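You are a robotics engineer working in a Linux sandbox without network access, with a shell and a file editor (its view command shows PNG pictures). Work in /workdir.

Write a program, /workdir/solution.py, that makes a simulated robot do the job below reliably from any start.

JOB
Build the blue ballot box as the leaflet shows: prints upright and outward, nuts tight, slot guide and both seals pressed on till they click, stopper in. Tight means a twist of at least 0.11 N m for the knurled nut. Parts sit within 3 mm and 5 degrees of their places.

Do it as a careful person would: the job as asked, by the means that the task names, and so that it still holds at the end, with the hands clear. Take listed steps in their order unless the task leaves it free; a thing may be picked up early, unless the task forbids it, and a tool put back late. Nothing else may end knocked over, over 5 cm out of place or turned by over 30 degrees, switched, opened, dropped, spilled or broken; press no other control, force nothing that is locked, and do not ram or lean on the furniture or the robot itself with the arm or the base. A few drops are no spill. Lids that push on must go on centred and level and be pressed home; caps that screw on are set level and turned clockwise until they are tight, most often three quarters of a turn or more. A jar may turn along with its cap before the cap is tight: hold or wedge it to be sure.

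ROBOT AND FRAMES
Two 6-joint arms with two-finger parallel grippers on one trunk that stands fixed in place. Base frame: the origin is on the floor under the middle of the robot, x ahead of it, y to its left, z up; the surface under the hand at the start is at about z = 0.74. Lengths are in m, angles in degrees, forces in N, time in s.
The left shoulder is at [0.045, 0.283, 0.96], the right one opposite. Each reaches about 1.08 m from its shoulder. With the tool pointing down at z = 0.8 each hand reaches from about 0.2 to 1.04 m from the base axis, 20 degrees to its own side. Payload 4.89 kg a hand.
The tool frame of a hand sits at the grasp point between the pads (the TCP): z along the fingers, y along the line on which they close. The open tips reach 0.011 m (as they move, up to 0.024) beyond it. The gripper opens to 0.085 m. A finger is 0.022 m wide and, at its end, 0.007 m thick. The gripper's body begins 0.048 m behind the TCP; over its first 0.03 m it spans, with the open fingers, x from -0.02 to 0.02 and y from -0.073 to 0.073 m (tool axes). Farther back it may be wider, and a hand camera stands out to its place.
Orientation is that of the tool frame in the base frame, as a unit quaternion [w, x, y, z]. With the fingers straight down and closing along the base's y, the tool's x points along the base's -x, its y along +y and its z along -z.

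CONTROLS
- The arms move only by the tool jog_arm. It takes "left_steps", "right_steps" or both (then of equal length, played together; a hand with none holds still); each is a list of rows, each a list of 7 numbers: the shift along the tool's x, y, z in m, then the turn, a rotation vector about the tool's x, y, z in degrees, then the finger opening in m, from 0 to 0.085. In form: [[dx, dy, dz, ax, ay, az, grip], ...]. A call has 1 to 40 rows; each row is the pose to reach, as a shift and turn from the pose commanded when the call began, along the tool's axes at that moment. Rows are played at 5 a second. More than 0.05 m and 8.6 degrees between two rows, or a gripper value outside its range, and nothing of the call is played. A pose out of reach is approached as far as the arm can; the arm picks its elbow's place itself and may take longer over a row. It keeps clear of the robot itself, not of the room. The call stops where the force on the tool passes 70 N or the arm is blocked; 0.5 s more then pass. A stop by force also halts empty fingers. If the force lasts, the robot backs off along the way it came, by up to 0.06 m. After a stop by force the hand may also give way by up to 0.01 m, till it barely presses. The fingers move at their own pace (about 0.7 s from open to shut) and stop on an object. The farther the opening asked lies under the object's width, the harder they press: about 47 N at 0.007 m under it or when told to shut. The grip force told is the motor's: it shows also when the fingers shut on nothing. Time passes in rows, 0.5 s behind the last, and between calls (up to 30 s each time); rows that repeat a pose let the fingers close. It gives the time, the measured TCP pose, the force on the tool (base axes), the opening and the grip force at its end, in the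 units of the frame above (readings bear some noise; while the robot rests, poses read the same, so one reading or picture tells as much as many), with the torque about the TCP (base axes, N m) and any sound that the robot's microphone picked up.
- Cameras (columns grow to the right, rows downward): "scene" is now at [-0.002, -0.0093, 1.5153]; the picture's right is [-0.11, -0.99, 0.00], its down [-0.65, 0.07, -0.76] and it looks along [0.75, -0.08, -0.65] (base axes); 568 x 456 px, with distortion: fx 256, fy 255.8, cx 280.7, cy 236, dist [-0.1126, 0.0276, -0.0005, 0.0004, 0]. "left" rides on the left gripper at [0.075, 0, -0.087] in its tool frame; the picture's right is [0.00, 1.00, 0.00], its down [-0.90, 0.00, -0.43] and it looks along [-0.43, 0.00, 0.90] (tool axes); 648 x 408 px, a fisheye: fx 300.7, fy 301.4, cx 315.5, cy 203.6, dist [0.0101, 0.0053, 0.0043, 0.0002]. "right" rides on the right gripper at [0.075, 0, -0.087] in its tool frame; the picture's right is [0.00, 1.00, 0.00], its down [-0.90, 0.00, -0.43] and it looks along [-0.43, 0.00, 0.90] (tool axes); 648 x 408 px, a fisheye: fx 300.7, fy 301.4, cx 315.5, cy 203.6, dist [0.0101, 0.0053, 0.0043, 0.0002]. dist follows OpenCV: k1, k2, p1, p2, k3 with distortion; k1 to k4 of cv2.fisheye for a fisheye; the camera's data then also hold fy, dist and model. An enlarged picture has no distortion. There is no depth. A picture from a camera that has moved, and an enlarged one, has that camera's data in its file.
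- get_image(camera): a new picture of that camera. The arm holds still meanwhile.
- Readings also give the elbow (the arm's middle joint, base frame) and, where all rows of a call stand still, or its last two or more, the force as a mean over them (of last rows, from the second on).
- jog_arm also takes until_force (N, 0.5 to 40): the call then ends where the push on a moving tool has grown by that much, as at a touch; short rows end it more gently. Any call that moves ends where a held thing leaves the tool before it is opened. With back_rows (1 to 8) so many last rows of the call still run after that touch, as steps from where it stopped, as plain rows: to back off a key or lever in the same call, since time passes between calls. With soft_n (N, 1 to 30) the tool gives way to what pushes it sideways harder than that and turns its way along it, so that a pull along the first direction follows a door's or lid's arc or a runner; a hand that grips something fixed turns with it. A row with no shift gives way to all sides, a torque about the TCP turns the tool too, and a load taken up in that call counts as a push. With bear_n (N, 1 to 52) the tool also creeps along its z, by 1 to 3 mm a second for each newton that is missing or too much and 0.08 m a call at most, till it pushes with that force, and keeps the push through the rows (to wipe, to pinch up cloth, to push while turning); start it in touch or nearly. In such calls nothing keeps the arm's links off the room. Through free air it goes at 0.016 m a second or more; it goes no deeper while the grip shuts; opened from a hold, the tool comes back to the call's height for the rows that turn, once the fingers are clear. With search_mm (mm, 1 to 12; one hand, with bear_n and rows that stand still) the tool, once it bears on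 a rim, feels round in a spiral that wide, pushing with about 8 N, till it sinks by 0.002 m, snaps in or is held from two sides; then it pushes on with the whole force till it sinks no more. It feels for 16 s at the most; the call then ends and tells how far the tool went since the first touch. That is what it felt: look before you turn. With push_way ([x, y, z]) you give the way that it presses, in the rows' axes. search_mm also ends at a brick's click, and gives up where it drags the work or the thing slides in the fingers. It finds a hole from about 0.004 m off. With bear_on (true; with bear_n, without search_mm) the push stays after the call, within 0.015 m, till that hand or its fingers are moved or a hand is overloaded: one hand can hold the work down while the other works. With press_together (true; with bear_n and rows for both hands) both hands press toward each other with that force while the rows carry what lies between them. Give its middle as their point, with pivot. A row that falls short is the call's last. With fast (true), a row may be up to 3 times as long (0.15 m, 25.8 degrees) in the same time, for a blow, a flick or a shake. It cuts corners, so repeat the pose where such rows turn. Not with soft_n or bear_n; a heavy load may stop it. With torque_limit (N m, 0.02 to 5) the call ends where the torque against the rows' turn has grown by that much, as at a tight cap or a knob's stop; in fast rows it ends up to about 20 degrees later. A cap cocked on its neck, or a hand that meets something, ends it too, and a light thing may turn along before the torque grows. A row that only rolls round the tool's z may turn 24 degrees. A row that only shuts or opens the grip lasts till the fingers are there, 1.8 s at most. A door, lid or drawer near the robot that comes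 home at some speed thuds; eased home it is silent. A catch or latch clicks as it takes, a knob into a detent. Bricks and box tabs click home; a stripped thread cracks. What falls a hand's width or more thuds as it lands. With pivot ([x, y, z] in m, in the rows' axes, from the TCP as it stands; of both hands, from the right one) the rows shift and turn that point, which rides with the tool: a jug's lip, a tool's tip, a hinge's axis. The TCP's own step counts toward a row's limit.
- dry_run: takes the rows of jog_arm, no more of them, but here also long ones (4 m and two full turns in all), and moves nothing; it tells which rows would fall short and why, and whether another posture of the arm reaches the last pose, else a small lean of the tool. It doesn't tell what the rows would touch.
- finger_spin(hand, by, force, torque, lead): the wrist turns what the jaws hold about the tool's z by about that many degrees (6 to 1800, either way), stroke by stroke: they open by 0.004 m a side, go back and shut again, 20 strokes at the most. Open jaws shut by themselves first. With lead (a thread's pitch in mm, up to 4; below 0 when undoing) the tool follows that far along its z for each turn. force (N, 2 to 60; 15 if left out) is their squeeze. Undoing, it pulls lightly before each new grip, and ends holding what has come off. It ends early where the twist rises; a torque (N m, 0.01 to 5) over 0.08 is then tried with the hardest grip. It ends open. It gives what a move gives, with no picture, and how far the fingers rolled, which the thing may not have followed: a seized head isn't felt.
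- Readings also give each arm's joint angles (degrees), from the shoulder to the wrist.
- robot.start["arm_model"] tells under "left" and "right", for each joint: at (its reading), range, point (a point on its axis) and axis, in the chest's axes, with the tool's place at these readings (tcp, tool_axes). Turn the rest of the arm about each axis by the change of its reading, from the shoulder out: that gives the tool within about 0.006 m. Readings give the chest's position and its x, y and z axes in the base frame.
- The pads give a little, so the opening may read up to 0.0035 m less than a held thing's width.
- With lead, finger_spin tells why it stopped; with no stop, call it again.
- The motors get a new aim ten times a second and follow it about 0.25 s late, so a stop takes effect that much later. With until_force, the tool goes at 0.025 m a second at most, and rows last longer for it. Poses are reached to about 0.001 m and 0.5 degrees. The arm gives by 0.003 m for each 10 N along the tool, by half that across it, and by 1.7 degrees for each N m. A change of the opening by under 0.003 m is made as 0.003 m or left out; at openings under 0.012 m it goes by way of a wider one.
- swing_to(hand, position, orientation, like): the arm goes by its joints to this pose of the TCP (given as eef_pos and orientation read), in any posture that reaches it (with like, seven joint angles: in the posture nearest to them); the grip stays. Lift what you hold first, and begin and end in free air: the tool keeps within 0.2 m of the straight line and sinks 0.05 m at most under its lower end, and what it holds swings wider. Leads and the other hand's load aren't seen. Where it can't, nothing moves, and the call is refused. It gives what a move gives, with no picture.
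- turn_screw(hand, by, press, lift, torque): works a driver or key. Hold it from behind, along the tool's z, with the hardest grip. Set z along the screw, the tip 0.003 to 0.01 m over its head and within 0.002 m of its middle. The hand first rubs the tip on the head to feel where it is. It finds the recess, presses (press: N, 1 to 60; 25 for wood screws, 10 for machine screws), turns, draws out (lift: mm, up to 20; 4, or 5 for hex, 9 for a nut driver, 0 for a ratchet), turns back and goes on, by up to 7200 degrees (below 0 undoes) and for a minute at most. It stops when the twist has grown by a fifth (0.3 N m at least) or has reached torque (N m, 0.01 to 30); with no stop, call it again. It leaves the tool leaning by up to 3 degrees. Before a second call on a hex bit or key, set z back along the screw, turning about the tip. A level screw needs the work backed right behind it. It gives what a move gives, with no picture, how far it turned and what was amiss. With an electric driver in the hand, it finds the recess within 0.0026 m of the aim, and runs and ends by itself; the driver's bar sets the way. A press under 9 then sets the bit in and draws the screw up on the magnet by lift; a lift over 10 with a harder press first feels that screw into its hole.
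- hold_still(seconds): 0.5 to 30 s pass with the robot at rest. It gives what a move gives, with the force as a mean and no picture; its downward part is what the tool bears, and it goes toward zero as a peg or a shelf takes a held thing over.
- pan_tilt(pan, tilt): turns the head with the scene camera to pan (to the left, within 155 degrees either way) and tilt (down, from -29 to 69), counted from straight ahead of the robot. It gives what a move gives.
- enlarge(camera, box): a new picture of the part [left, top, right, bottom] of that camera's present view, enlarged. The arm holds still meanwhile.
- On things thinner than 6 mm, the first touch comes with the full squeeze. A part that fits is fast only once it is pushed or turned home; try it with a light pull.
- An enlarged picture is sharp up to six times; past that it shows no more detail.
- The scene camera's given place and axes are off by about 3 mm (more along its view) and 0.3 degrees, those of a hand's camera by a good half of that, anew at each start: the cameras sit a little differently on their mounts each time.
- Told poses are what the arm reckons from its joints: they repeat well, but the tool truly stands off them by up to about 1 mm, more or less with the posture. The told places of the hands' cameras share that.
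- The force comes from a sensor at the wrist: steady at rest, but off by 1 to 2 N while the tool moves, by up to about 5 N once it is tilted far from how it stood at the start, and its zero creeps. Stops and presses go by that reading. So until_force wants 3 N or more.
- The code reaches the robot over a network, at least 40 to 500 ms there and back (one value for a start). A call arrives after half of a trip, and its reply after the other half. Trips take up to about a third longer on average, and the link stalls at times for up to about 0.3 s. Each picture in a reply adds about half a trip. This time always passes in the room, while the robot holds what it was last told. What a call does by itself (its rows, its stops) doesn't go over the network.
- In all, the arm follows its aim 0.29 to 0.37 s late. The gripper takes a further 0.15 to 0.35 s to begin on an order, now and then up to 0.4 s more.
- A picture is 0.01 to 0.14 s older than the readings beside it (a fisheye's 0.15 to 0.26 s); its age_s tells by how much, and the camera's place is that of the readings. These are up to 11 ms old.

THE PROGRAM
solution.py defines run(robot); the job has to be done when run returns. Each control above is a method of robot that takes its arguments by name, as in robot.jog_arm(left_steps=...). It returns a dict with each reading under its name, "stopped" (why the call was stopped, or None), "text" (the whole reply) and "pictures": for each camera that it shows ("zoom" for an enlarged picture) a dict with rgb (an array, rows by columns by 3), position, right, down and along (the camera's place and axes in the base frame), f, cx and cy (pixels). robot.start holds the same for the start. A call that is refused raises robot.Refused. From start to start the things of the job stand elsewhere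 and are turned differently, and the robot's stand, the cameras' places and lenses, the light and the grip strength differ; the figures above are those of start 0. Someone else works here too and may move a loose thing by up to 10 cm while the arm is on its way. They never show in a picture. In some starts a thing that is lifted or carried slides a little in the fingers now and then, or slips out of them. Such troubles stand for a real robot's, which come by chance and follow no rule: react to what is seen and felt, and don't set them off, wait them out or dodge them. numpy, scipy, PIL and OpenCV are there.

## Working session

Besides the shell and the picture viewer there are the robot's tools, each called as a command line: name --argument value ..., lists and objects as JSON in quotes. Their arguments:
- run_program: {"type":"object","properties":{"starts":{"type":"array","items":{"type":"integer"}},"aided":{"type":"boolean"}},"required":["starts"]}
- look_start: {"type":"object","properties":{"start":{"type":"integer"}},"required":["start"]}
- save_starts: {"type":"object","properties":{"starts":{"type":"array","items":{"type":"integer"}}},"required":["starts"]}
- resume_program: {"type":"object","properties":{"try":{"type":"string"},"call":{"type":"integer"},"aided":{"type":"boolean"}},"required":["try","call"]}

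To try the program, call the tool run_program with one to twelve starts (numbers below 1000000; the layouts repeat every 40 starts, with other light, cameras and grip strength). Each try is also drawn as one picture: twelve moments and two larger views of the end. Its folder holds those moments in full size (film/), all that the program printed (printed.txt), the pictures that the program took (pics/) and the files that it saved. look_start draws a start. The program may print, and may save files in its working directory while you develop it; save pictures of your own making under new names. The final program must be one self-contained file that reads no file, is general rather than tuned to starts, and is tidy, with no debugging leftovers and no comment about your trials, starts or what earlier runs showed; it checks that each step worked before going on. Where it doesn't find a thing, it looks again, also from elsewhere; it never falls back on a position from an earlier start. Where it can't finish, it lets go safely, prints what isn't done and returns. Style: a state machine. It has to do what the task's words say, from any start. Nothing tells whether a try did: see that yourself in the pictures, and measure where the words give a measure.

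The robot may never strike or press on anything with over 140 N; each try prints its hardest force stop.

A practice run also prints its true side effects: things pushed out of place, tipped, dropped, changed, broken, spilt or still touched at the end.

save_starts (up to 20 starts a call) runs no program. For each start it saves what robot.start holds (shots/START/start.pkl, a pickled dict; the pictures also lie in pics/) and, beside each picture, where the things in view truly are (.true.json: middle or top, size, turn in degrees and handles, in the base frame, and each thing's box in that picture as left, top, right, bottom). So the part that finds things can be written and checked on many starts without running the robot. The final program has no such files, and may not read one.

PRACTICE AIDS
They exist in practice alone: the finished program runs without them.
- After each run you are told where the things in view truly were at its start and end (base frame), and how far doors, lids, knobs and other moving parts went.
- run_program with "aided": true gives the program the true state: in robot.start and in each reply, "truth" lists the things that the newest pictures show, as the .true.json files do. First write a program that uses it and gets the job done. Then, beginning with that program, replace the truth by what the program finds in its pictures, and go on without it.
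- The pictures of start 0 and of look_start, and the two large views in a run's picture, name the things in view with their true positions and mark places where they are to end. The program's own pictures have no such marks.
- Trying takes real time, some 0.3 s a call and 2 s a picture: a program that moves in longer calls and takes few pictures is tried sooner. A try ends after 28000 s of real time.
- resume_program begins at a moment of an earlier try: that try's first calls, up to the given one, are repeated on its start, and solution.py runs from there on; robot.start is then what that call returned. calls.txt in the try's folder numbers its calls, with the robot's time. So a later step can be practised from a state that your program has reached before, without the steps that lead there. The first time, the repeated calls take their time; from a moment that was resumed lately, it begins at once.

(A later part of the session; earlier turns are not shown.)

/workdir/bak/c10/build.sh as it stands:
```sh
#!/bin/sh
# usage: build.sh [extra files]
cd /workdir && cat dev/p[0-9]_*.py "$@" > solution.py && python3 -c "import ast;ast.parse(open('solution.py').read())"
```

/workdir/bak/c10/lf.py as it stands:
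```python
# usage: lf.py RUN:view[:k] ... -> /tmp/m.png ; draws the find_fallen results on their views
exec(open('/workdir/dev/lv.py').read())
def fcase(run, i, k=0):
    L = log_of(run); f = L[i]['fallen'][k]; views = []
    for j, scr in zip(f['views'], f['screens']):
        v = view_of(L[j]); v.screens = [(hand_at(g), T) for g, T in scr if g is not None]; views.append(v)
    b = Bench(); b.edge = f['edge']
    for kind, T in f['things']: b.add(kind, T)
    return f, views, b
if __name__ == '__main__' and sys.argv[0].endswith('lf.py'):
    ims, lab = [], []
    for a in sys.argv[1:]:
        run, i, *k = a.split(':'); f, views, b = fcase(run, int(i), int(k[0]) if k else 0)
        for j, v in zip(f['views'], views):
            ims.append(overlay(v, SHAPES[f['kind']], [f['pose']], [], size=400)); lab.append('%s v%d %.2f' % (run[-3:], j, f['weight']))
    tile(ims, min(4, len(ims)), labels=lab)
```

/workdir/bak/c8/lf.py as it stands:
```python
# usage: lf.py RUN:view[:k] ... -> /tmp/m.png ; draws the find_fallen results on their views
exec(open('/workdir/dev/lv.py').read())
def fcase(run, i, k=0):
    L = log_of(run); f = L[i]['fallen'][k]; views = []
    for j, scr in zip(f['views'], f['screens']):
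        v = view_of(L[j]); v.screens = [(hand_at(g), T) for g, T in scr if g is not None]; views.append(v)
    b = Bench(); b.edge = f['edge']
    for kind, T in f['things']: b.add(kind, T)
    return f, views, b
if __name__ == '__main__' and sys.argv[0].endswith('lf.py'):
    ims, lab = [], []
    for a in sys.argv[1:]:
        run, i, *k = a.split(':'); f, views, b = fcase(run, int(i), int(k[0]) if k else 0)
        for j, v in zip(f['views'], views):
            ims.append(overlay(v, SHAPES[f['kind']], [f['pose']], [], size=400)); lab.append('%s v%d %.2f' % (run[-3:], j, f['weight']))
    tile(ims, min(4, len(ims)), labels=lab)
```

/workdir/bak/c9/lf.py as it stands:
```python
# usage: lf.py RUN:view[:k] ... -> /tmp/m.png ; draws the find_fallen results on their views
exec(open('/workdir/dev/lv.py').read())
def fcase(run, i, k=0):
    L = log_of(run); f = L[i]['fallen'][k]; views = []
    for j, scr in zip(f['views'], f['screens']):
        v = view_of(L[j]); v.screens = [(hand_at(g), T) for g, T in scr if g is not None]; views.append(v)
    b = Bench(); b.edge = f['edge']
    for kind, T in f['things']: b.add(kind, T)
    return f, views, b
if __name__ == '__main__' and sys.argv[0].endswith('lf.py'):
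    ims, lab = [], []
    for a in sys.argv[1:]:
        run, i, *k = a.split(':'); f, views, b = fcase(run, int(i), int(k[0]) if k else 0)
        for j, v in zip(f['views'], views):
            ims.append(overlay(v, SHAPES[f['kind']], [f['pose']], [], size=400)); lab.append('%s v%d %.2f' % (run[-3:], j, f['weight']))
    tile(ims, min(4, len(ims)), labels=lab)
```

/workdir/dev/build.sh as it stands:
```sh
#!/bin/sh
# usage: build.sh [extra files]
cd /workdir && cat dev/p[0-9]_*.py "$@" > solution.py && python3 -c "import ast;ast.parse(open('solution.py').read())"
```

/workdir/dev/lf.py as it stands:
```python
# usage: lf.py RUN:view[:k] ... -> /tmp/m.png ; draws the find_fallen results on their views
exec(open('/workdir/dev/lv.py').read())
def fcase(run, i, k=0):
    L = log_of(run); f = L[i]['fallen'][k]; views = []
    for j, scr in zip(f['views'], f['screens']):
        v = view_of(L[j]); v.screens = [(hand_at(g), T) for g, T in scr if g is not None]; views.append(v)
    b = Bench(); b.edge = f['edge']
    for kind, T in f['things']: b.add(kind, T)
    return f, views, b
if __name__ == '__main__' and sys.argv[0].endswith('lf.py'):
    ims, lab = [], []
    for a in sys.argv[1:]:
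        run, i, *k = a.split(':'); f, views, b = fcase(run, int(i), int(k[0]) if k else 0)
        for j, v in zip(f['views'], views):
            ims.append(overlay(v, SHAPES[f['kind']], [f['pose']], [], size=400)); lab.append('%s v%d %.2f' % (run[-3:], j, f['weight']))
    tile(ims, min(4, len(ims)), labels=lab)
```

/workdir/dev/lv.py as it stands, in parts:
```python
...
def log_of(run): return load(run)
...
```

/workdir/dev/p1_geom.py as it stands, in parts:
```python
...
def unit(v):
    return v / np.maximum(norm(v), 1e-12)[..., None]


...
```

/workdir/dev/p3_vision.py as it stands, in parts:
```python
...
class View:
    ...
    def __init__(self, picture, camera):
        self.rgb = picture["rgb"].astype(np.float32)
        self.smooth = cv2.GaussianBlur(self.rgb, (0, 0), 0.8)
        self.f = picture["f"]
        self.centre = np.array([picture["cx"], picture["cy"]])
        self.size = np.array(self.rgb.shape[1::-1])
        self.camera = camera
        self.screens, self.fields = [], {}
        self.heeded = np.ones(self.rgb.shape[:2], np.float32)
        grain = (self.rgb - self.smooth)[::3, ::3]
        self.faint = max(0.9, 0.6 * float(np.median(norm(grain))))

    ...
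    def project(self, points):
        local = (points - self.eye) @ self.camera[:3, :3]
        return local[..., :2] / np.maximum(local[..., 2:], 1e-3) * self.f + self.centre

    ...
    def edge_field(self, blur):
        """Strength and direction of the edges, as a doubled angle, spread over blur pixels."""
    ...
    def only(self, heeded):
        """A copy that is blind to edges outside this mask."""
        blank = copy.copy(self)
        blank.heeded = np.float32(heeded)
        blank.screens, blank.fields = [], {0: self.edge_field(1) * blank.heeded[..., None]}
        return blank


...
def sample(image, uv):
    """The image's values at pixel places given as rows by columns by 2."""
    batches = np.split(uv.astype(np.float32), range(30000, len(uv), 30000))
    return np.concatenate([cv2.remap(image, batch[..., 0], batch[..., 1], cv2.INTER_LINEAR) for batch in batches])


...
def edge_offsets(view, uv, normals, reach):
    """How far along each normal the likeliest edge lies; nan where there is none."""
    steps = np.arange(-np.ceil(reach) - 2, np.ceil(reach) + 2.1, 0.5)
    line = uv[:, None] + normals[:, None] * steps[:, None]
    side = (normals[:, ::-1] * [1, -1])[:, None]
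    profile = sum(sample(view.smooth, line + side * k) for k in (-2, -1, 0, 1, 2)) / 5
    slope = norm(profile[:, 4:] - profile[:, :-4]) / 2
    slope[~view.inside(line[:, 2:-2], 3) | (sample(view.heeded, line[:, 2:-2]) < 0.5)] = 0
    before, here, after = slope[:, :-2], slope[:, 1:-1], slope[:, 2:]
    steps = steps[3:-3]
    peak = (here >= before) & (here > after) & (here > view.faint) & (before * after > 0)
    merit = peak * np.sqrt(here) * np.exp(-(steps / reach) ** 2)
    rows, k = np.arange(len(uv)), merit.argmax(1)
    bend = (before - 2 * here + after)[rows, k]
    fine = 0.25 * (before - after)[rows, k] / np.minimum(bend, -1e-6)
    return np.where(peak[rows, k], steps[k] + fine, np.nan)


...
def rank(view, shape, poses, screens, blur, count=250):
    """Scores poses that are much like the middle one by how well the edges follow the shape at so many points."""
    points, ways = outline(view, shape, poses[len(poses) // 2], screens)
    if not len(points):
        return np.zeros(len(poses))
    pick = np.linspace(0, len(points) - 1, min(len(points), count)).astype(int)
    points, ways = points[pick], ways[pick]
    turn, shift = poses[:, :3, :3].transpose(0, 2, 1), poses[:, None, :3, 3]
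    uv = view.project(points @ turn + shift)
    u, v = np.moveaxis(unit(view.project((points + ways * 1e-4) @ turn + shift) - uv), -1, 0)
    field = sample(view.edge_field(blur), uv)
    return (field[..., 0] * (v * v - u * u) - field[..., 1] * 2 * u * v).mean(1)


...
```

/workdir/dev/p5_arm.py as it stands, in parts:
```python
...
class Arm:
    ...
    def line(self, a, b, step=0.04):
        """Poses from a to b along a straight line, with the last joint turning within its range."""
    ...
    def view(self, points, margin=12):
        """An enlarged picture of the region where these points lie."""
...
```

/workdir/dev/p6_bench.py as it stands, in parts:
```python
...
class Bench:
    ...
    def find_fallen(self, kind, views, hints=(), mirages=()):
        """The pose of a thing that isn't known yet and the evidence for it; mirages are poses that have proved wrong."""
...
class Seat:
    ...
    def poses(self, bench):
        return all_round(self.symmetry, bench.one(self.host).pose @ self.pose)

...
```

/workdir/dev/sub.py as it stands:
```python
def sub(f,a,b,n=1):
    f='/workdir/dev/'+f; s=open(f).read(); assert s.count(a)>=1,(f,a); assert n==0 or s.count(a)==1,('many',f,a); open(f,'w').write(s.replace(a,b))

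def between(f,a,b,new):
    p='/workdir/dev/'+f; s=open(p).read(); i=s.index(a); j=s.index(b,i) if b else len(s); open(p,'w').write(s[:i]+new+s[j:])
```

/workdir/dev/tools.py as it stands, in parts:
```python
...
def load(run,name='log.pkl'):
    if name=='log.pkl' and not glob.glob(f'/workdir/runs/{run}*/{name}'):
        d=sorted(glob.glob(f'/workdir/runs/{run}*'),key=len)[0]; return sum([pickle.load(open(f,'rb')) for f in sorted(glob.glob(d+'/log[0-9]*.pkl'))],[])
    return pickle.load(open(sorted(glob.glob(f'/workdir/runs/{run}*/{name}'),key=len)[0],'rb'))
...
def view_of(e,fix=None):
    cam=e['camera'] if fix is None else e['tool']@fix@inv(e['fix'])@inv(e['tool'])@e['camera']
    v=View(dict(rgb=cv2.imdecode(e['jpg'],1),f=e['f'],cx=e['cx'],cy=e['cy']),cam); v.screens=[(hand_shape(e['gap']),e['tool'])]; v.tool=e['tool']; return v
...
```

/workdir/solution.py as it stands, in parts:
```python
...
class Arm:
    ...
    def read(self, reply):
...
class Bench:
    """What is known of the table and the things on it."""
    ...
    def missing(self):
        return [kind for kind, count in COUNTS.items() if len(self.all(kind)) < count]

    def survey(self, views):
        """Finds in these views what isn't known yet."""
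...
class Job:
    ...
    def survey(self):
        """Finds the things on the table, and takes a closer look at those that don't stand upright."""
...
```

```bash
cd /workdir; for d in runs/057_*; do echo $d $(ls $d | tr '\n' ' ') pics $(ls $d/pics 2>/dev/null | wc -l) $(stat -c %y $d/pics | cut -c12-19) "$(cat $d/printed.txt 2>/dev/null | head -3)"; done; export OMP_NUM_THREADS=1; cat > /tmp/a.py <<'E'
import sys,resource,time; sys.argv=['x']; exec(open('/workdir/dev/lf.py').read())
rss=lambda: resource.getrusage(resource.RUSAGE_SELF).ru_maxrss//1024
print('import',rss())
L=pickle.load(open('runs/049_start5034/log00.pkl','rb'))[:12]; print('log',rss())
views=[view_of(e) for i,e in enumerate(L) if i not in (0,5)]; print('views',rss(),views[0].rgb.shape)
b=Bench(); t=time.process_time(); b.survey(views); print('survey',rss(),time.process_time()-t,b.missing(),[sorted(v.fields) for v in views])
E
python3 /tmp/a.py; cmp solution.py bak/clean_c15.py
```

```text
runs/057_start6012 pics printed.txt solution.py pics 30 10:22:13 
runs/057_start6013 pics printed.txt solution.py pics 30 10:22:21 
runs/057_start6014 calls.txt film film.png pics printed.txt solution.py pics 30 10:22:11 
runs/057_start6015 pics printed.txt solution.py pics 30 10:22:10 
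runs/057_start6016 pics printed.txt solution.py pics 30 10:22:11 
runs/057_start6017 calls.txt film film.png pics printed.txt solution.py pics 278 11:11:52 The ballot box is built.
runs/057_start6018 pics printed.txt solution.py pics 30 10:22:36 
runs/057_start6019 pics printed.txt solution.py pics 30 10:22:21 
runs/057_start6020 pics printed.txt solution.py pics 30 10:22:36 
runs/057_start6021 pics printed.txt solution.py pics 30 10:22:34 
runs/057_start6022 calls.txt film film.png pics printed.txt solution.py pics 278 11:15:37 The ballot box is built.
runs/057_start6023 pics printed.txt solution.py pics 30 10:22:36 
import 85
log 96
views 210 (648, 648, 3)
survey 389 22.187678298999998 [] [[0, 1], [0, 1], [0, 1, 3, 4], [0, 1, 3], [0, 1], [0, 1], [0, 1], [0, 1], [0, 1, 3], []]
```

```bash
cd /workdir; export OMP_NUM_THREADS=1
cat > dev/mem.py <<'E'
import sys,resource,time; what=sys.argv[1]; sys.argv=['x']; exec(open('/workdir/dev/lf.py').read())
rss=lambda: resource.getrusage(resource.RUSAGE_SELF).ru_maxrss//1024
t=time.process_time()
if what=='survey':
    L=pickle.load(open('runs/049_start5034/log00.pkl','rb'))[:12]; r0=rss()
    views=[view_of(e) for i,e in enumerate(L) if i not in (0,5)]
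    b=Bench(); b.survey(views); out=sum(np.abs(x.pose).sum() for x in b.things)
else:
    run,i=what.split(':'); log_of(run); r0=rss(); f,views,b=fcase(run,int(i)); P,w=b.find_fallen(f['kind'],views,f['hints']); out=(f['kind'],np.abs(P).sum(),w)
print(what,'grew',rss()-r0,'cpu %.1f'%(time.process_time()-t),out)
E
C="survey 049_start5025:103 049_start5025:104 049_start5025:68 049_start5025:69 049_start5022:26"
for c in $C; do python3 dev/mem.py $c; done
cat > /tmp/s.py <<'E'
exec(open('/workdir/dev/sub.py').read())
sub('p3_vision.py','''        self.rgb = picture["rgb"].astype(np.float32)
        self.smooth = cv2.GaussianBlur(self.rgb, (0, 0), 0.8)
''','''        self.rgb = picture["rgb"]
        self.smooth = cv2.GaussianBlur(np.float32(self.rgb), (0, 0), 0.8)
''')
sub('p3_vision.py','np.ones(self.rgb.shape[:2], np.float32)','np.ones(self.rgb.shape[:2], np.uint8)')
sub('p3_vision.py','blank.heeded = np.float32(heeded)','blank.heeded = np.uint8(heeded)')
sub('p3_vision.py','(sample(view.heeded, line[:, 2:-2]) < 0.5)','(sample(view.heeded, line[:, 2:-2]) == 0)')
sub('p3_vision.py','''    batches = np.split(uv.astype(np.float32), range(30000, len(uv), 30000))
    return np.concatenate([cv2.remap(image, batch[..., 0], batch[..., 1], cv2.INTER_LINEAR) for batch in batches])
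''','''    return cv2.remap(image, np.float32(uv[..., 0]), np.float32(uv[..., 1]), cv2.INTER_LINEAR)
''')
sub('p3_vision.py','''    points, ways = points[pick], ways[pick]
    turn, shift = poses[:, :3, :3].transpose(0, 2, 1), poses[:, None, :3, 3]
    uv = view.project(points @ turn + shift)
    u, v = np.moveaxis(unit(view.project((points + ways * 1e-4) @ turn + shift) - uv), -1, 0)
    field = sample(view.edge_field(blur), uv)
    return (field[..., 0] * (v * v - u * u) - field[..., 1] * 2 * u * v).mean(1)
''','''    points, ways, scores = points[pick], ways[pick], []
    for batch in np.split(poses, range(200, len(poses), 200)):
        turn, shift = batch[:, :3, :3].transpose(0, 2, 1), batch[:, None, :3, 3]
        uv = view.project(points @ turn + shift)
        u, v = np.moveaxis(unit(view.project((points + ways * 1e-4) @ turn + shift) - uv), -1, 0)
        field = sample(view.edge_field(blur), uv)
        scores.append((field[..., 0] * (v * v - u * u) - field[..., 1] * 2 * u * v).mean(1))
    return np.concatenate(scores)
''')
E
python3 /tmp/s.py; dev/build.sh; echo ---; for c in $C; do python3 dev/mem.py $c; done; python3 -c "
import pickle,glob; s=pickle.load(open(sorted(glob.glob('shots/*/start.pkl'))[0],'rb')); a=s['pictures']['left']['rgb']; print(type(a),a.dtype,a.flags.c_contiguous)"
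```

```text
survey grew 293 cpu 22.1 124.03878887211101
049_start5025:103 grew 235 cpu 15.7 ('nut', np.float64(7.270804266265881), np.float64(0.4439739959491603))
049_start5025:104 grew 185 cpu 6.4 ('nut', np.float64(6.67378559925336), np.float64(0.595870043830608))
049_start5025:68 grew 146 cpu 9.0 ('top', np.float64(6.891518622601168), np.float64(2.4512711542794623))
049_start5025:69 grew 144 cpu 10.8 ('top', np.float64(6.891912837208459), np.float64(2.1457141170714347))
049_start5022:26 grew 219 cpu 7.8 ('post', np.float64(6.586247579463), np.float64(0.27874441815277673))
---
survey grew 179 cpu 21.0 124.03878887211101
049_start5025:103 grew 77 cpu 11.9 ('nut', np.float64(7.270804266265881), np.float64(0.4439739959491603))
049_start5025:104 grew 126 cpu 5.3 ('nut', np.float64(6.67378559925336), np.float64(0.595870043830608))
049_start5025:68 grew 57 cpu 7.2 ('top', np.float64(6.891518622601168), np.float64(2.4512711542794623))
049_start5025:69 grew 126 cpu 10.2 ('top', np.float64(6.891912837208459), np.float64(2.1457141170714347))
049_start5022:26 grew 148 cpu 7.1 ('post', np.float64(6.586247579463), np.float64(0.27874441815277673))
<class 'numpy.ndarray'> uint8 True
```

```bash
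cd /workdir; export OMP_NUM_THREADS=1; python3 dev/fake.py 12 14; dev/build.sh; mkdir -p bak/c16; cp dev/p[0-9]_*.py bak/c16/; cp solution.py bak/clean_c16.py; diff bak/clean_c15.py solution.py | grep -c '^[<>]'; tail -3 solution.py; free -m | head -2
```

```text
The ballot box is built.
12 t 1011 calls 334 cpu 4
The ballot box is built.
14 t 1075 calls 359 cpu 15 nut15 ASIDE:nut ASIDE:nut SLIDE:base(-12,0,0) nut20
27

def run(robot):
    Job(robot).run()
               total        used        free      shared  buff/cache   available
Mem:            3984         380        3268          13         575        3604
```

run_program --starts '[6052,6053,6054,6055,6056,6057,6058,6059,6060,6061,6062,6063]'

```text
start 6052: the program ran to its end; ended at 1384 s after 547 calls; force stops 0; side effects: none; picture: runs/058_start6052/film.png
truly, at the start (base frame, m): ballot box base middle [0.704, -0.166, 0.816], turned -96.0 degrees; corner post middle [0.67, 0.192, 0.805], turned -91.0 degrees; corner post middle [0.669, 0.136, 0.805], turned -91.0 degrees; corner post middle [0.668, 0.08, 0.805], turned -91.0 degrees; corner post middle [0.668, 0.024, 0.805], turned -91.0 degrees; window panel middle [0.791, 0.062, 0.803], turned -63.0 degrees; window panel middle [0.823, 0.078, 0.803], turned -63.0 degrees; printed panel middle [0.855, 0.094, 0.803], turned -63.0 degrees; printed panel middle [0.887, 0.11, 0.803], turned -63.0 degrees; ballot box top plate middle [0.93, -0.482, 0.76], turned -106.0 degrees; slot stopper middle [0.619, -0.527, 0.754], turned 87.0 degrees; slot guide middle [0.737, -0.397, 0.749], turned 150.0 degrees; knurled nut middle [0.688, -0.527, 0.747], turned -8.0 degrees; red seal middle [0.744, -0.731, 0.748], turned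 -174.0 degrees; knurled nut middle [0.804, -0.315, 0.747], turned 152.0 degrees; red seal middle [0.65, -0.365, 0.748], turned 52.0 degrees
truly, at the end (base frame, m): ballot box base middle [0.703, -0.167, 0.816], turned -96.0 degrees; corner post middle [0.776, -0.084, 0.805], turned -96.0 degrees; corner post middle [0.628, -0.25, 0.805], turned -96.0 degrees; corner post middle [0.758, -0.263, 0.805], turned -96.0 degrees; corner post middle [0.647, -0.071, 0.805], turned -97.0 degrees; window panel middle [0.711, -0.078, 0.805], turned 174.0 degrees; window panel middle [0.693, -0.257, 0.805], turned 174.0 degrees; printed panel middle [0.767, -0.173, 0.805], turned 84.0 degrees; printed panel middle [0.637, -0.16, 0.805], turned -96.0 degrees; ballot box top plate middle [0.702, -0.166, 0.88], turned -96.0 degrees; slot stopper middle [0.671, -0.163, 0.88], turned -96.0 degrees; slot guide middle [0.67, -0.163, 0.867], turned -96.0 degrees; knurled nut middle [0.758, -0.263, 0.871], turned 32.0 degrees; red seal middle [0.758, -0.263, 0.89], turned -135.0 degrees; knurled nut middle [0.629, -0.25, 0.871], turned 139.0 degrees; red seal middle [0.647, -0.071, 0.89], turned 92.0 degrees
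The ballot box is built.

start 6053: the program ran to its end; ended at 671 s after 177 calls; force stops 0; side effects: bu panel0 on the floor; picture: runs/058_start6053/film.png
truly, at the start (base frame, m): ballot box base middle [0.838, -0.249, 0.816], turned -178.0 degrees; corner post middle [0.707, 0.08, 0.805], turned -89.0 degrees; corner post middle [0.707, 0.024, 0.805], turned -89.0 degrees; corner post middle [0.708, -0.032, 0.805], turned -89.0 degrees; corner post middle [0.709, -0.088, 0.805], turned -89.0 degrees; window panel middle [0.832, -0.038, 0.803], turned -76.0 degrees; window panel middle [0.867, -0.029, 0.803], turned -76.0 degrees; printed panel middle [0.902, -0.02, 0.803], turned -76.0 degrees; printed panel middle [0.937, -0.011, 0.803], turned -76.0 degrees; ballot box top plate middle [0.926, -0.574, 0.76], turned -96.0 degrees; slot stopper middle [0.728, -0.562, 0.754], turned 107.0 degrees; slot guide middle [0.794, -0.51, 0.749], turned -85.0 degrees; knurled nut middle [0.703, -0.704, 0.747], turned 56.0 degrees; red seal middle [0.71, -0.471, 0.748], turned -85.0 degrees; red seal middle [0.762, -0.396, 0.748], turned 2.0 degrees; knurled nut middle [0.683, -0.386, 0.747], turned -94.0 degrees
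truly, at the end (base frame, m): ballot box base middle [0.816, -0.247, 0.816], turned -164.0 degrees; corner post middle [0.92, -0.285, 0.805], turned -73.0 degrees; corner post middle [0.711, -0.211, 0.805], turned -74.0 degrees; corner post middle [0.748, -0.335, 0.805], turned -73.0 degrees; corner post middle [0.884, -0.16, 0.805], turned -74.0 degrees; window panel middle [0.388, -0.008, 0.001], turned -8.0 degrees; window panel middle [0.867, -0.029, 0.803], turned -76.0 degrees; printed panel middle [0.902, -0.02, 0.803], turned -76.0 degrees; printed panel middle [0.937, -0.011, 0.803], turned -76.0 degrees; ballot box top plate middle [0.926, -0.574, 0.76], turned -96.0 degrees; slot stopper middle [0.728, -0.562, 0.754], turned 107.0 degrees; slot guide middle [0.794, -0.51, 0.749], turned -85.0 degrees; knurled nut middle [0.703, -0.704, 0.747], turned 56.0 degrees; red seal middle [0.71, -0.471, 0.748], turned -85.0 degrees; knurled nut middle [0.954, -0.397, 0.747], turned -97.0 degrees; red seal middle [0.762, -0.396, 0.748], turned 2.0 degrees
PANELS: the window has left the fingers
RECOVER: no window is to be seen
Not done: 2 x window, 2 x printed, 1 x top, 4 x nut, 2 x seal, 1 x guide, 1 x stopper

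start 6054: the program ran to its end; ended at 1277 s after 549 calls; force stops 0; side effects: none; picture: runs/058_start6054/film.png
truly, at the start (base frame, m): ballot box base middle [0.819, -0.163, 0.816], turned -88.0 degrees; corner post middle [0.65, 0.226, 0.805], turned -67.0 degrees; corner post middle [0.672, 0.175, 0.805], turned -67.0 degrees; corner post middle [0.694, 0.123, 0.805], turned -67.0 degrees; corner post middle [0.715, 0.071, 0.805], turned -67.0 degrees; window panel middle [0.832, 0.117, 0.803], turned -55.0 degrees; window panel middle [0.861, 0.138, 0.803], turned -55.0 degrees; printed panel middle [0.891, 0.158, 0.803], turned -55.0 degrees; printed panel middle [0.921, 0.179, 0.803], turned -55.0 degrees; ballot box top plate middle [0.885, -0.402, 0.76], turned -96.0 degrees; slot stopper middle [0.842, -0.587, 0.754], turned -117.0 degrees; slot guide middle [0.746, -0.349, 0.749], turned -95.0 degrees; knurled nut middle [0.97, -0.102, 0.747], turned -149.0 degrees; red seal middle [0.685, -0.576, 0.748], turned 89.0 degrees; knurled nut middle [0.698, -0.293, 0.747], turned 141.0 degrees; red seal middle [0.693, -0.432, 0.748], turned -105.0 degrees
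truly, at the end (base frame, m): ballot box base middle [0.805, -0.162, 0.816], turned -88.0 degrees; corner post middle [0.867, -0.068, 0.805], turned -87.0 degrees; corner post middle [0.744, -0.255, 0.805], turned -88.0 degrees; corner post middle [0.874, -0.249, 0.805], turned -87.0 degrees; corner post middle [0.736, -0.074, 0.805], turned -87.0 degrees; window panel middle [0.803, -0.071, 0.805], turned -178.0 degrees; window panel middle [0.81, -0.252, 0.805], turned -177.0 degrees; printed panel middle [0.871, -0.158, 0.805], turned 92.0 degrees; printed panel middle [0.74, -0.163, 0.805], turned -88.0 degrees; ballot box top plate middle [0.805, -0.161, 0.88], turned 92.0 degrees; slot stopper middle [0.838, -0.159, 0.88], turned -88.0 degrees; slot guide middle [0.837, -0.16, 0.867], turned -88.0 degrees; knurled nut middle [0.736, -0.074, 0.871], turned 137.0 degrees; red seal middle [0.874, -0.249, 0.89], turned 136.0 degrees; knurled nut middle [0.744, -0.254, 0.871], turned 134.0 degrees; red seal middle [0.736, -0.074, 0.89], turned -57.0 degrees
The ballot box is built.

start 6055: the program ran to its end; ended at 661 s after 301 calls; force stops 0; side effects: none; picture: runs/058_start6055/film.png
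truly, at the start (base frame, m): ballot box base middle [0.834, -0.135, 0.816], turned 110.0 degrees; corner post middle [0.653, 0.208, 0.805], turned -84.0 degrees; corner post middle [0.658, 0.152, 0.805], turned -84.0 degrees; corner post middle [0.664, 0.097, 0.805], turned -84.0 degrees; corner post middle [0.669, 0.041, 0.805], turned -84.0 degrees; window panel middle [0.829, 0.127, 0.803], turned -87.0 degrees; window panel middle [0.865, 0.129, 0.803], turned -87.0 degrees; printed panel middle [0.901, 0.131, 0.803], turned -87.0 degrees; printed panel middle [0.937, 0.133, 0.803], turned -87.0 degrees; ballot box top plate middle [0.88, -0.386, 0.76], turned -92.0 degrees; slot stopper middle [0.788, -0.526, 0.757], turned -174.0 degrees; slot guide middle [0.691, -0.363, 0.749], turned 20.0 degrees; knurled nut middle [0.666, -0.168, 0.747], turned -60.0 degrees; red seal middle [0.703, -0.569, 0.748], turned -164.0 degrees; knurled nut middle [0.652, -0.108, 0.747], turned 127.0 degrees; red seal middle [0.671, -0.298, 0.748], turned 11.0 degrees
truly, at the end (base frame, m): ballot box base middle [0.807, -0.144, 0.816], turned 109.0 degrees; corner post middle [0.839, -0.037, 0.805], turned -71.0 degrees; corner post middle [0.776, -0.249, 0.805], turned -76.0 degrees; corner post middle [0.899, -0.208, 0.805], turned -70.0 degrees; corner post middle [0.717, -0.08, 0.805], turned -71.0 degrees; window panel middle [0.778, -0.058, 0.805], turned -160.0 degrees; window panel middle [0.838, -0.229, 0.805], turned -161.0 degrees; printed panel middle [0.868, -0.122, 0.805], turned 109.0 degrees; printed panel middle [0.808, -0.685, 0.741], turned 178.0 degrees; ballot box top plate middle [0.88, -0.386, 0.76], turned -92.0 degrees; slot stopper middle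 [0.788, -0.526, 0.757], turned -174.0 degrees; slot guide middle [0.691, -0.363, 0.749], turned 20.0 degrees; knurled nut middle [0.666, -0.168, 0.747], turned -60.0 degrees; red seal middle [0.703, -0.569, 0.748], turned -164.0 degrees; knurled nut middle [0.652, -0.108, 0.747], turned 127.0 degrees; red seal middle [0.671, -0.298, 0.748], turned 11.0 degrees
PANELS: the printed has been moved
PANELS: the printed sticks on its way down
PANELS: the printed sticks on its way down
PANELS: the printed can't be made out in the fingers
PANELS: the printed can't be made out in the fingers
PANELS: the printed can't be made out in the fingers
PANELS: the printed can't be made out in the fingers
PANELS: the printed can't be made out in the fingers
Not done: 1 x printed, 1 x top, 4 x nut, 2 x seal, 1 x guide, 1 x stopper

start 6056: the program ran to its end; ended at 1418 s after 561 calls; force stops 0; side effects: none; picture: runs/058_start6056/film.png
truly, at the start (base frame, m): ballot box base middle [0.872, -0.18, 0.816], turned -101.0 degrees; corner post middle [0.642, 0.062, 0.805], turned -76.0 degrees; corner post middle [0.656, 0.008, 0.805], turned -76.0 degrees; corner post middle [0.669, -0.047, 0.805], turned -76.0 degrees; corner post middle [0.683, -0.101, 0.805], turned -76.0 degrees; window panel middle [0.809, 0.041, 0.803], turned -64.0 degrees; window panel middle [0.841, 0.057, 0.803], turned -64.0 degrees; printed panel middle [0.874, 0.073, 0.803], turned -64.0 degrees; printed panel middle [0.906, 0.089, 0.803], turned -64.0 degrees; ballot box top plate middle [0.991, -0.476, 0.76], turned 113.0 degrees; slot stopper middle [0.638, -0.514, 0.754], turned -144.0 degrees; slot guide middle [0.693, -0.382, 0.749], turned -91.0 degrees; knurled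 nut middle [0.732, -0.249, 0.747], turned -155.0 degrees; red seal middle [0.652, -0.331, 0.748], turned 32.0 degrees; knurled nut middle [0.702, -0.186, 0.747], turned 110.0 degrees; red seal middle [0.649, -0.676, 0.748], turned 48.0 degrees
truly, at the end (base frame, m): ballot box base middle [0.813, -0.216, 0.816], turned -101.0 degrees; corner post middle [0.895, -0.14, 0.805], turned -101.0 degrees; corner post middle [0.733, -0.292, 0.805], turned -101.0 degrees; corner post middle [0.86, -0.316, 0.805], turned -101.0 degrees; corner post middle [0.767, -0.115, 0.805], turned -101.0 degrees; window panel middle [0.831, -0.127, 0.805], turned 169.0 degrees; window panel middle [0.797, -0.304, 0.805], turned 169.0 degrees; printed panel middle [0.877, -0.228, 0.805], turned 79.0 degrees; printed panel middle [0.75, -0.204, 0.805], turned -101.0 degrees; ballot box top plate middle [0.813, -0.215, 0.88], turned -101.0 degrees; slot stopper middle [0.783, -0.209, 0.88], turned -101.0 degrees; slot guide middle [0.782, -0.209, 0.867], turned -101.0 degrees; knurled nut middle [0.767, -0.115, 0.871], turned -150.0 degrees; red seal middle [0.767, -0.115, 0.89], turned 66.0 degrees; knurled nut middle [0.894, -0.14, 0.871], turned 86.0 degrees; red seal middle [0.86, -0.316, 0.89], turned 82.0 degrees
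PANELS: the window has left the fingers
The ballot box is built.

start 6057: the program ran to its end; ended at 1289 s after 558 calls; force stops 0; side effects: none; picture: runs/058_start6057/film.png
truly, at the start (base frame, m): ballot box base middle [0.787, -0.167, 0.816], turned -93.0 degrees; corner post middle [0.71, 0.19, 0.805], turned -95.0 degrees; corner post middle [0.705, 0.134, 0.805], turned -95.0 degrees; corner post middle [0.701, 0.079, 0.805], turned -95.0 degrees; corner post middle [0.696, 0.023, 0.805], turned -95.0 degrees; window panel middle [0.782, 0.055, 0.803], turned -92.0 degrees; window panel middle [0.818, 0.054, 0.803], turned -92.0 degrees; printed panel middle [0.854, 0.052, 0.803], turned -92.0 degrees; printed panel middle [0.89, 0.051, 0.803], turned -92.0 degrees; ballot box top plate middle [0.9, -0.403, 0.76], turned -87.0 degrees; slot stopper middle [0.718, -0.543, 0.761], turned -63.0 degrees; slot guide middle [0.737, -0.375, 0.749], turned 69.0 degrees; knurled nut middle [0.631, -0.366, 0.747], turned 171.0 degrees; red seal middle [0.712, -0.653, 0.748], turned 112.0 degrees; knurled nut middle [0.929, -0.194, 0.747], turned -70.0 degrees; red seal middle [0.755, -0.644, 0.748], turned -34.0 degrees
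truly, at the end (base frame, m): ballot box base middle [0.786, -0.168, 0.816], turned -93.0 degrees; corner post middle [0.856, -0.081, 0.805], turned -94.0 degrees; corner post middle [0.718, -0.254, 0.805], turned -93.0 degrees; corner post middle [0.847, -0.261, 0.805], turned -91.0 degrees; corner post middle [0.726, -0.075, 0.805], turned -92.0 degrees; window panel middle [0.791, -0.079, 0.805], turned 177.0 degrees; window panel middle [0.783, -0.258, 0.805], turned 177.0 degrees; printed panel middle [0.851, -0.171, 0.805], turned 87.0 degrees; printed panel middle [0.722, -0.165, 0.805], turned -93.0 degrees; ballot box top plate middle [0.786, -0.169, 0.88], turned 87.0 degrees; slot stopper middle [0.818, -0.17, 0.88], turned 87.0 degrees; slot guide middle [0.818, -0.17, 0.867], turned 87.0 degrees; knurled nut middle [0.726, -0.075, 0.871], turned -165.0 degrees; red seal middle [0.726, -0.075, 0.89], turned 155.0 degrees; knurled nut middle [0.717, -0.255, 0.871], turned -91.0 degrees; red seal middle [0.847, -0.261, 0.89], turned 7.0 degrees
The ballot box is built.

start 6058: the program ran to its end; ended at 1336 s after 555 calls; force stops 0; side effects: none; picture: runs/058_start6058/film.png
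truly, at the start (base frame, m): ballot box base middle [0.852, -0.137, 0.816], turned -34.0 degrees; corner post middle [0.645, 0.109, 0.805], turned -81.0 degrees; corner post middle [0.654, 0.054, 0.805], turned -81.0 degrees; corner post middle [0.662, -0.002, 0.805], turned -81.0 degrees; corner post middle [0.671, -0.057, 0.805], turned -81.0 degrees; window panel middle [0.812, 0.133, 0.803], turned -87.0 degrees; window panel middle [0.848, 0.135, 0.803], turned -87.0 degrees; printed panel middle [0.884, 0.138, 0.803], turned -87.0 degrees; printed panel middle [0.92, 0.14, 0.803], turned -87.0 degrees; ballot box top plate middle [0.94, -0.398, 0.76], turned -85.0 degrees; slot stopper middle [0.755, -0.62, 0.754], turned -50.0 degrees; slot guide middle [0.657, -0.162, 0.749], turned -131.0 degrees; knurled nut middle [0.674, -0.497, 0.747], turned -4.0 degrees; red seal middle [0.697, -0.318, 0.748], turned 95.0 degrees; knurled nut middle [0.657, -0.585, 0.747], turned -140.0 degrees; red seal middle [0.747, -0.399, 0.748], turned 116.0 degrees
truly, at the end (base frame, m): ballot box base middle [0.79, -0.161, 0.816], turned -33.0 degrees; corner post middle [0.752, -0.057, 0.805], turned -32.0 degrees; corner post middle [0.83, -0.265, 0.805], turned -123.0 degrees; corner post middle [0.902, -0.157, 0.805], turned -33.0 degrees; corner post middle [0.68, -0.166, 0.805], turned -123.0 degrees; window panel middle [0.716, -0.112, 0.805], turned -123.0 degrees; window panel middle [0.866, -0.211, 0.805], turned -123.0 degrees; printed panel middle [0.827, -0.107, 0.805], turned 146.0 degrees; printed panel middle [0.755, -0.216, 0.805], turned -33.0 degrees; ballot box top plate middle [0.79, -0.162, 0.88], turned -33.0 degrees; slot stopper middle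 [0.773, -0.189, 0.88], turned -33.0 degrees; slot guide middle [0.773, -0.189, 0.867], turned 147.0 degrees; knurled nut middle [0.68, -0.166, 0.871], turned 10.0 degrees; red seal middle [0.68, -0.166, 0.89], turned 107.0 degrees; knurled nut middle [0.901, -0.156, 0.871], turned -91.0 degrees; red seal middle [0.901, -0.156, 0.89], turned 128.0 degrees
The ballot box is built.

start 6059: the program ran to its end; ended at 1315 s after 572 calls; force stops 0; side effects: none; picture: runs/058_start6059/film.png
truly, at the start (base frame, m): ballot box base middle [0.813, -0.142, 0.816], turned -92.0 degrees; corner post middle [0.72, 0.245, 0.805], turned -94.0 degrees; corner post middle [0.716, 0.189, 0.805], turned -94.0 degrees; corner post middle [0.712, 0.133, 0.805], turned -94.0 degrees; corner post middle [0.708, 0.077, 0.805], turned -94.0 degrees; window panel middle [0.827, 0.14, 0.803], turned -62.0 degrees; window panel middle [0.859, 0.156, 0.803], turned -62.0 degrees; printed panel middle [0.891, 0.173, 0.803], turned -62.0 degrees; printed panel middle [0.923, 0.19, 0.803], turned -62.0 degrees; ballot box top plate middle [0.861, -0.395, 0.76], turned -93.0 degrees; slot stopper middle [0.883, -0.546, 0.754], turned -169.0 degrees; slot guide middle [0.679, -0.36, 0.749], turned -92.0 degrees; knurled nut middle [0.689, -0.204, 0.747], turned -27.0 degrees; red seal middle [0.732, -0.347, 0.748], turned -32.0 degrees; knurled nut middle [0.653, -0.054, 0.747], turned 59.0 degrees; red seal middle [0.682, -0.527, 0.748], turned -121.0 degrees
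truly, at the end (base frame, m): ballot box base middle [0.801, -0.166, 0.816], turned -90.0 degrees; corner post middle [0.867, -0.076, 0.805], turned -1.0 degrees; corner post middle [0.735, -0.255, 0.805], turned -90.0 degrees; corner post middle [0.865, -0.256, 0.805], turned -87.0 degrees; corner post middle [0.737, -0.076, 0.805], turned -92.0 degrees; window panel middle [0.802, -0.077, 0.805], turned 180.0 degrees; window panel middle [0.801, -0.256, 0.805], turned 180.0 degrees; printed panel middle [0.865, -0.166, 0.805], turned 89.0 degrees; printed panel middle [0.735, -0.166, 0.805], turned -91.0 degrees; ballot box top plate middle [0.801, -0.166, 0.88], turned 90.0 degrees; slot stopper middle [0.833, -0.166, 0.88], turned -90.0 degrees; slot guide middle [0.833, -0.166, 0.867], turned 90.0 degrees; knurled nut middle [0.866, -0.256, 0.871], turned -41.0 degrees; red seal middle [0.866, -0.256, 0.89], turned 14.0 degrees; knurled nut middle [0.736, -0.255, 0.871], turned -9.0 degrees; red seal middle [0.737, -0.075, 0.89], turned -76.0 degrees
NUTS: the fingers missed the nut
The ballot box is built.

start 6060: the program ran to its end; ended at 1422 s after 598 calls; force stops 0; side effects: none; picture: runs/058_start6060/film.png
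truly, at the start (base frame, m): ballot box base middle [0.805, -0.098, 0.816], turned 175.0 degrees; corner post middle [0.718, 0.232, 0.805], turned -93.0 degrees; corner post middle [0.715, 0.176, 0.805], turned -93.0 degrees; corner post middle [0.712, 0.12, 0.805], turned -93.0 degrees; corner post middle [0.709, 0.064, 0.805], turned -93.0 degrees; window panel middle [0.841, 0.112, 0.803], turned -90.0 degrees; window panel middle [0.877, 0.112, 0.803], turned -90.0 degrees; printed panel middle [0.913, 0.112, 0.803], turned -90.0 degrees; printed panel middle [0.949, 0.112, 0.803], turned -90.0 degrees; ballot box top plate middle [0.893, -0.364, 0.76], turned -78.0 degrees; slot stopper middle [0.812, -0.566, 0.754], turned -117.0 degrees; slot guide middle [0.638, -0.219, 0.749], turned 78.0 degrees; knurled nut middle [0.719, -0.287, 0.747], turned -168.0 degrees; red seal middle [0.632, -0.492, 0.748], turned -148.0 degrees; knurled nut middle [0.737, -0.36, 0.747], turned -81.0 degrees; red seal middle [0.629, -0.318, 0.748], turned -168.0 degrees
truly, at the end (base frame, m): ballot box base middle [0.744, -0.076, 0.816], turned 174.0 degrees; corner post middle [0.661, -0.002, 0.805], turned -96.0 degrees; corner post middle [0.828, -0.15, 0.805], turned -96.0 degrees; corner post middle [0.84, -0.02, 0.805], turned 84.0 degrees; corner post middle [0.648, -0.132, 0.805], turned -96.0 degrees; window panel middle [0.655, -0.067, 0.805], turned -95.0 degrees; window panel middle [0.834, -0.085, 0.805], turned -95.0 degrees; printed panel middle [0.751, -0.011, 0.805], turned 175.0 degrees; printed panel middle [0.738, -0.141, 0.805], turned -6.0 degrees; ballot box top plate middle [0.743, -0.076, 0.88], turned -6.0 degrees; slot stopper middle [0.74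, -0.108, 0.88], turned 174.0 degrees; slot guide middle [0.74, -0.108, 0.867], turned -6.0 degrees; knurled nut middle [0.84, -0.02, 0.871], turned -158.0 degrees; red seal middle [0.648, -0.132, 0.89], turned -109.0 degrees; knurled nut middle [0.661, -0.002, 0.871], turned -66.0 degrees; red seal middle [0.84, -0.02, 0.89], turned -130.0 degrees
POSTS: the post has left the fingers
POSTS: the post has left the fingers
The ballot box is built.

start 6061: the program ran to its end; ended at 1398 s after 563 calls; force stops 0; side effects: none; picture: runs/058_start6061/film.png
truly, at the start (base frame, m): ballot box base middle [0.832, -0.145, 0.816], turned -79.0 degrees; corner post middle [0.737, 0.263, 0.805], turned -98.0 degrees; corner post middle [0.729, 0.208, 0.805], turned -98.0 degrees; corner post middle [0.721, 0.152, 0.805], turned -98.0 degrees; corner post middle [0.714, 0.097, 0.805], turned -98.0 degrees; window panel middle [0.825, 0.153, 0.803], turned -83.0 degrees; window panel middle [0.861, 0.157, 0.803], turned -83.0 degrees; printed panel middle [0.897, 0.161, 0.803], turned -83.0 degrees; printed panel middle [0.932, 0.166, 0.803], turned -83.0 degrees; ballot box top plate middle [0.878, -0.41, 0.76], turned -102.0 degrees; slot stopper middle [0.608, -0.472, 0.754], turned 93.0 degrees; slot guide middle [0.962, -0.213, 0.749], turned 90.0 degrees; knurled nut middle [0.65, -0.404, 0.747], turned -130.0 degrees; red seal middle [0.7, -0.28, 0.748], turned -100.0 degrees; knurled nut middle [0.757, 0.023, 0.747], turned 146.0 degrees; red seal middle [0.623, -0.617, 0.748], turned 67.0 degrees
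truly, at the end (base frame, m): ballot box base middle [0.789, -0.148, 0.816], turned -77.0 degrees; corner post middle [0.832, -0.045, 0.805], turned -77.0 degrees; corner post middle [0.747, -0.251, 0.805], turned -165.0 degrees; corner post middle [0.873, -0.22, 0.805], turned -77.0 degrees; corner post middle [0.705, -0.075, 0.805], turned -77.0 degrees; window panel middle [0.769, -0.061, 0.805], turned -167.0 degrees; window panel middle [0.811, -0.236, 0.805], turned -166.0 degrees; printed panel middle [0.853, -0.132, 0.805], turned 103.0 degrees; printed panel middle [0.725, -0.162, 0.805], turned -77.0 degrees; ballot box top plate middle [0.789, -0.147, 0.88], turned -76.0 degrees; slot stopper middle [0.758, -0.154, 0.88], turned 103.0 degrees; slot guide middle [0.758, -0.155, 0.867], turned -76.0 degrees; knurled nut middle [0.705, -0.075, 0.871], turned -117.0 degrees; red seal middle [0.874, -0.22, 0.89], turned -88.0 degrees; knurled nut middle [0.832, -0.045, 0.871], turned -160.0 degrees; red seal middle [0.705, -0.075, 0.89], turned 126.0 degrees
TOP: the top has been moved
TOP: the top has been moved
The ballot box is built.

start 6062: the program ran to its end; ended at 1318 s after 538 calls; force stops 0; side effects: none; picture: runs/058_start6062/film.png
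truly, at the start (base frame, m): ballot box base middle [0.783, -0.104, 0.816], turned -97.0 degrees; corner post middle [0.651, 0.241, 0.805], turned -82.0 degrees; corner post middle [0.659, 0.186, 0.805], turned -82.0 degrees; corner post middle [0.666, 0.13, 0.805], turned -82.0 degrees; corner post middle [0.674, 0.075, 0.805], turned -82.0 degrees; window panel middle [0.797, 0.121, 0.803], turned -85.0 degrees; window panel middle [0.833, 0.124, 0.803], turned -85.0 degrees; printed panel middle [0.868, 0.127, 0.803], turned -85.0 degrees; printed panel middle [0.904, 0.13, 0.803], turned -85.0 degrees; ballot box top plate middle [0.915, -0.411, 0.76], turned -96.0 degrees; slot stopper middle [0.768, -0.614, 0.754], turned 145.0 degrees; slot guide middle [0.78, -0.311, 0.749], turned -99.0 degrees; knurled nut middle [0.732, -0.382, 0.747], turned 5.0 degrees; red seal middle [0.648, -0.165, 0.748], turned 23.0 degrees; knurled nut middle [0.683, -0.569, 0.747], turned 91.0 degrees; red seal middle [0.731, -0.689, 0.748], turned -60.0 degrees
truly, at the end (base frame, m): ballot box base middle [0.769, -0.106, 0.816], turned -96.0 degrees; corner post middle [0.843, -0.023, 0.805], turned -97.0 degrees; corner post middle [0.695, -0.189, 0.805], turned -95.0 degrees; corner post middle [0.824, -0.203, 0.805], turned -95.0 degrees; corner post middle [0.713, -0.01, 0.805], turned -97.0 degrees; window panel middle [0.779, -0.016, 0.805], turned 174.0 degrees; window panel middle [0.76, -0.195, 0.805], turned 174.0 degrees; printed panel middle [0.833, -0.113, 0.805], turned 84.0 degrees; printed panel middle [0.704, -0.1, 0.805], turned -96.0 degrees; ballot box top plate middle [0.769, -0.106, 0.88], turned 84.0 degrees; slot stopper middle [0.801, -0.109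, 0.88], turned -96.0 degrees; slot guide middle [0.801, -0.109, 0.867], turned -96.0 degrees; knurled nut middle [0.695, -0.189, 0.871], turned -34.0 degrees; red seal middle [0.713, -0.01, 0.89], turned 62.0 degrees; knurled nut middle [0.713, -0.01, 0.871], turned 101.0 degrees; red seal middle [0.824, -0.202, 0.89], turned -34.0 degrees
The ballot box is built.

start 6063: the program ran to its end; ended at 1499 s after 566 calls; force stops 0; side effects: none; picture: runs/058_start6063/film.png
truly, at the start (base frame, m): ballot box base middle [0.779, -0.126, 0.816], turned 85.0 degrees; corner post middle [0.671, 0.223, 0.805], turned -71.0 degrees; corner post middle [0.689, 0.17, 0.805], turned -71.0 degrees; corner post middle [0.707, 0.117, 0.805], turned -71.0 degrees; corner post middle [0.725, 0.064, 0.805], turned -71.0 degrees; window panel middle [0.817, 0.088, 0.803], turned -86.0 degrees; window panel middle [0.852, 0.091, 0.803], turned -86.0 degrees; printed panel middle [0.888, 0.094, 0.803], turned -86.0 degrees; printed panel middle [0.924, 0.096, 0.803], turned -86.0 degrees; ballot box top plate middle [0.961, -0.514, 0.76], turned -152.0 degrees; slot stopper middle [0.63, -0.415, 0.754], turned 97.0 degrees; slot guide middle [0.731, -0.32, 0.749], turned -103.0 degrees; knurled nut middle [0.634, -0.259, 0.747], turned 76.0 degrees; red seal middle [0.731, -0.597, 0.748], turned 155.0 degrees; knurled nut middle [0.816, -0.305, 0.747], turned 147.0 degrees; red seal middle [0.793, -0.362, 0.748], turned -151.0 degrees
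truly, at the end (base frame, m): ballot box base middle [0.778, -0.127, 0.816], turned 86.0 degrees; corner post middle [0.85, -0.042, 0.805], turned -95.0 degrees; corner post middle [0.707, -0.212, 0.805], turned -94.0 degrees; corner post middle [0.836, -0.222, 0.805], turned -95.0 degrees; corner post middle [0.721, -0.032, 0.805], turned -95.0 degrees; window panel middle [0.772, -0.216, 0.805], turned 175.0 degrees; window panel middle [0.786, -0.038, 0.805], turned 176.0 degrees; printed panel middle [0.843, -0.132, 0.805], turned 86.0 degrees; printed panel middle [0.714, -0.122, 0.805], turned -94.0 degrees; ballot box top plate middle [0.777, -0.126, 0.88], turned -94.0 degrees; slot stopper middle [0.746, -0.123, 0.88], turned -94.0 degrees; slot guide middle [0.746, -0.124, 0.867], turned -94.0 degrees; knurled nut middle [0.72, -0.032, 0.871], turned 94.0 degrees; red seal middle [0.72, -0.032, 0.89], turned -164.0 degrees; knurled nut middle [0.85, -0.043, 0.871], turned 48.0 degrees; red seal middle [0.836, -0.222, 0.89], turned -158.0 degrees
PANELS: the window has left the fingers
NUTS: the fingers missed the nut
The ballot box is built.
```

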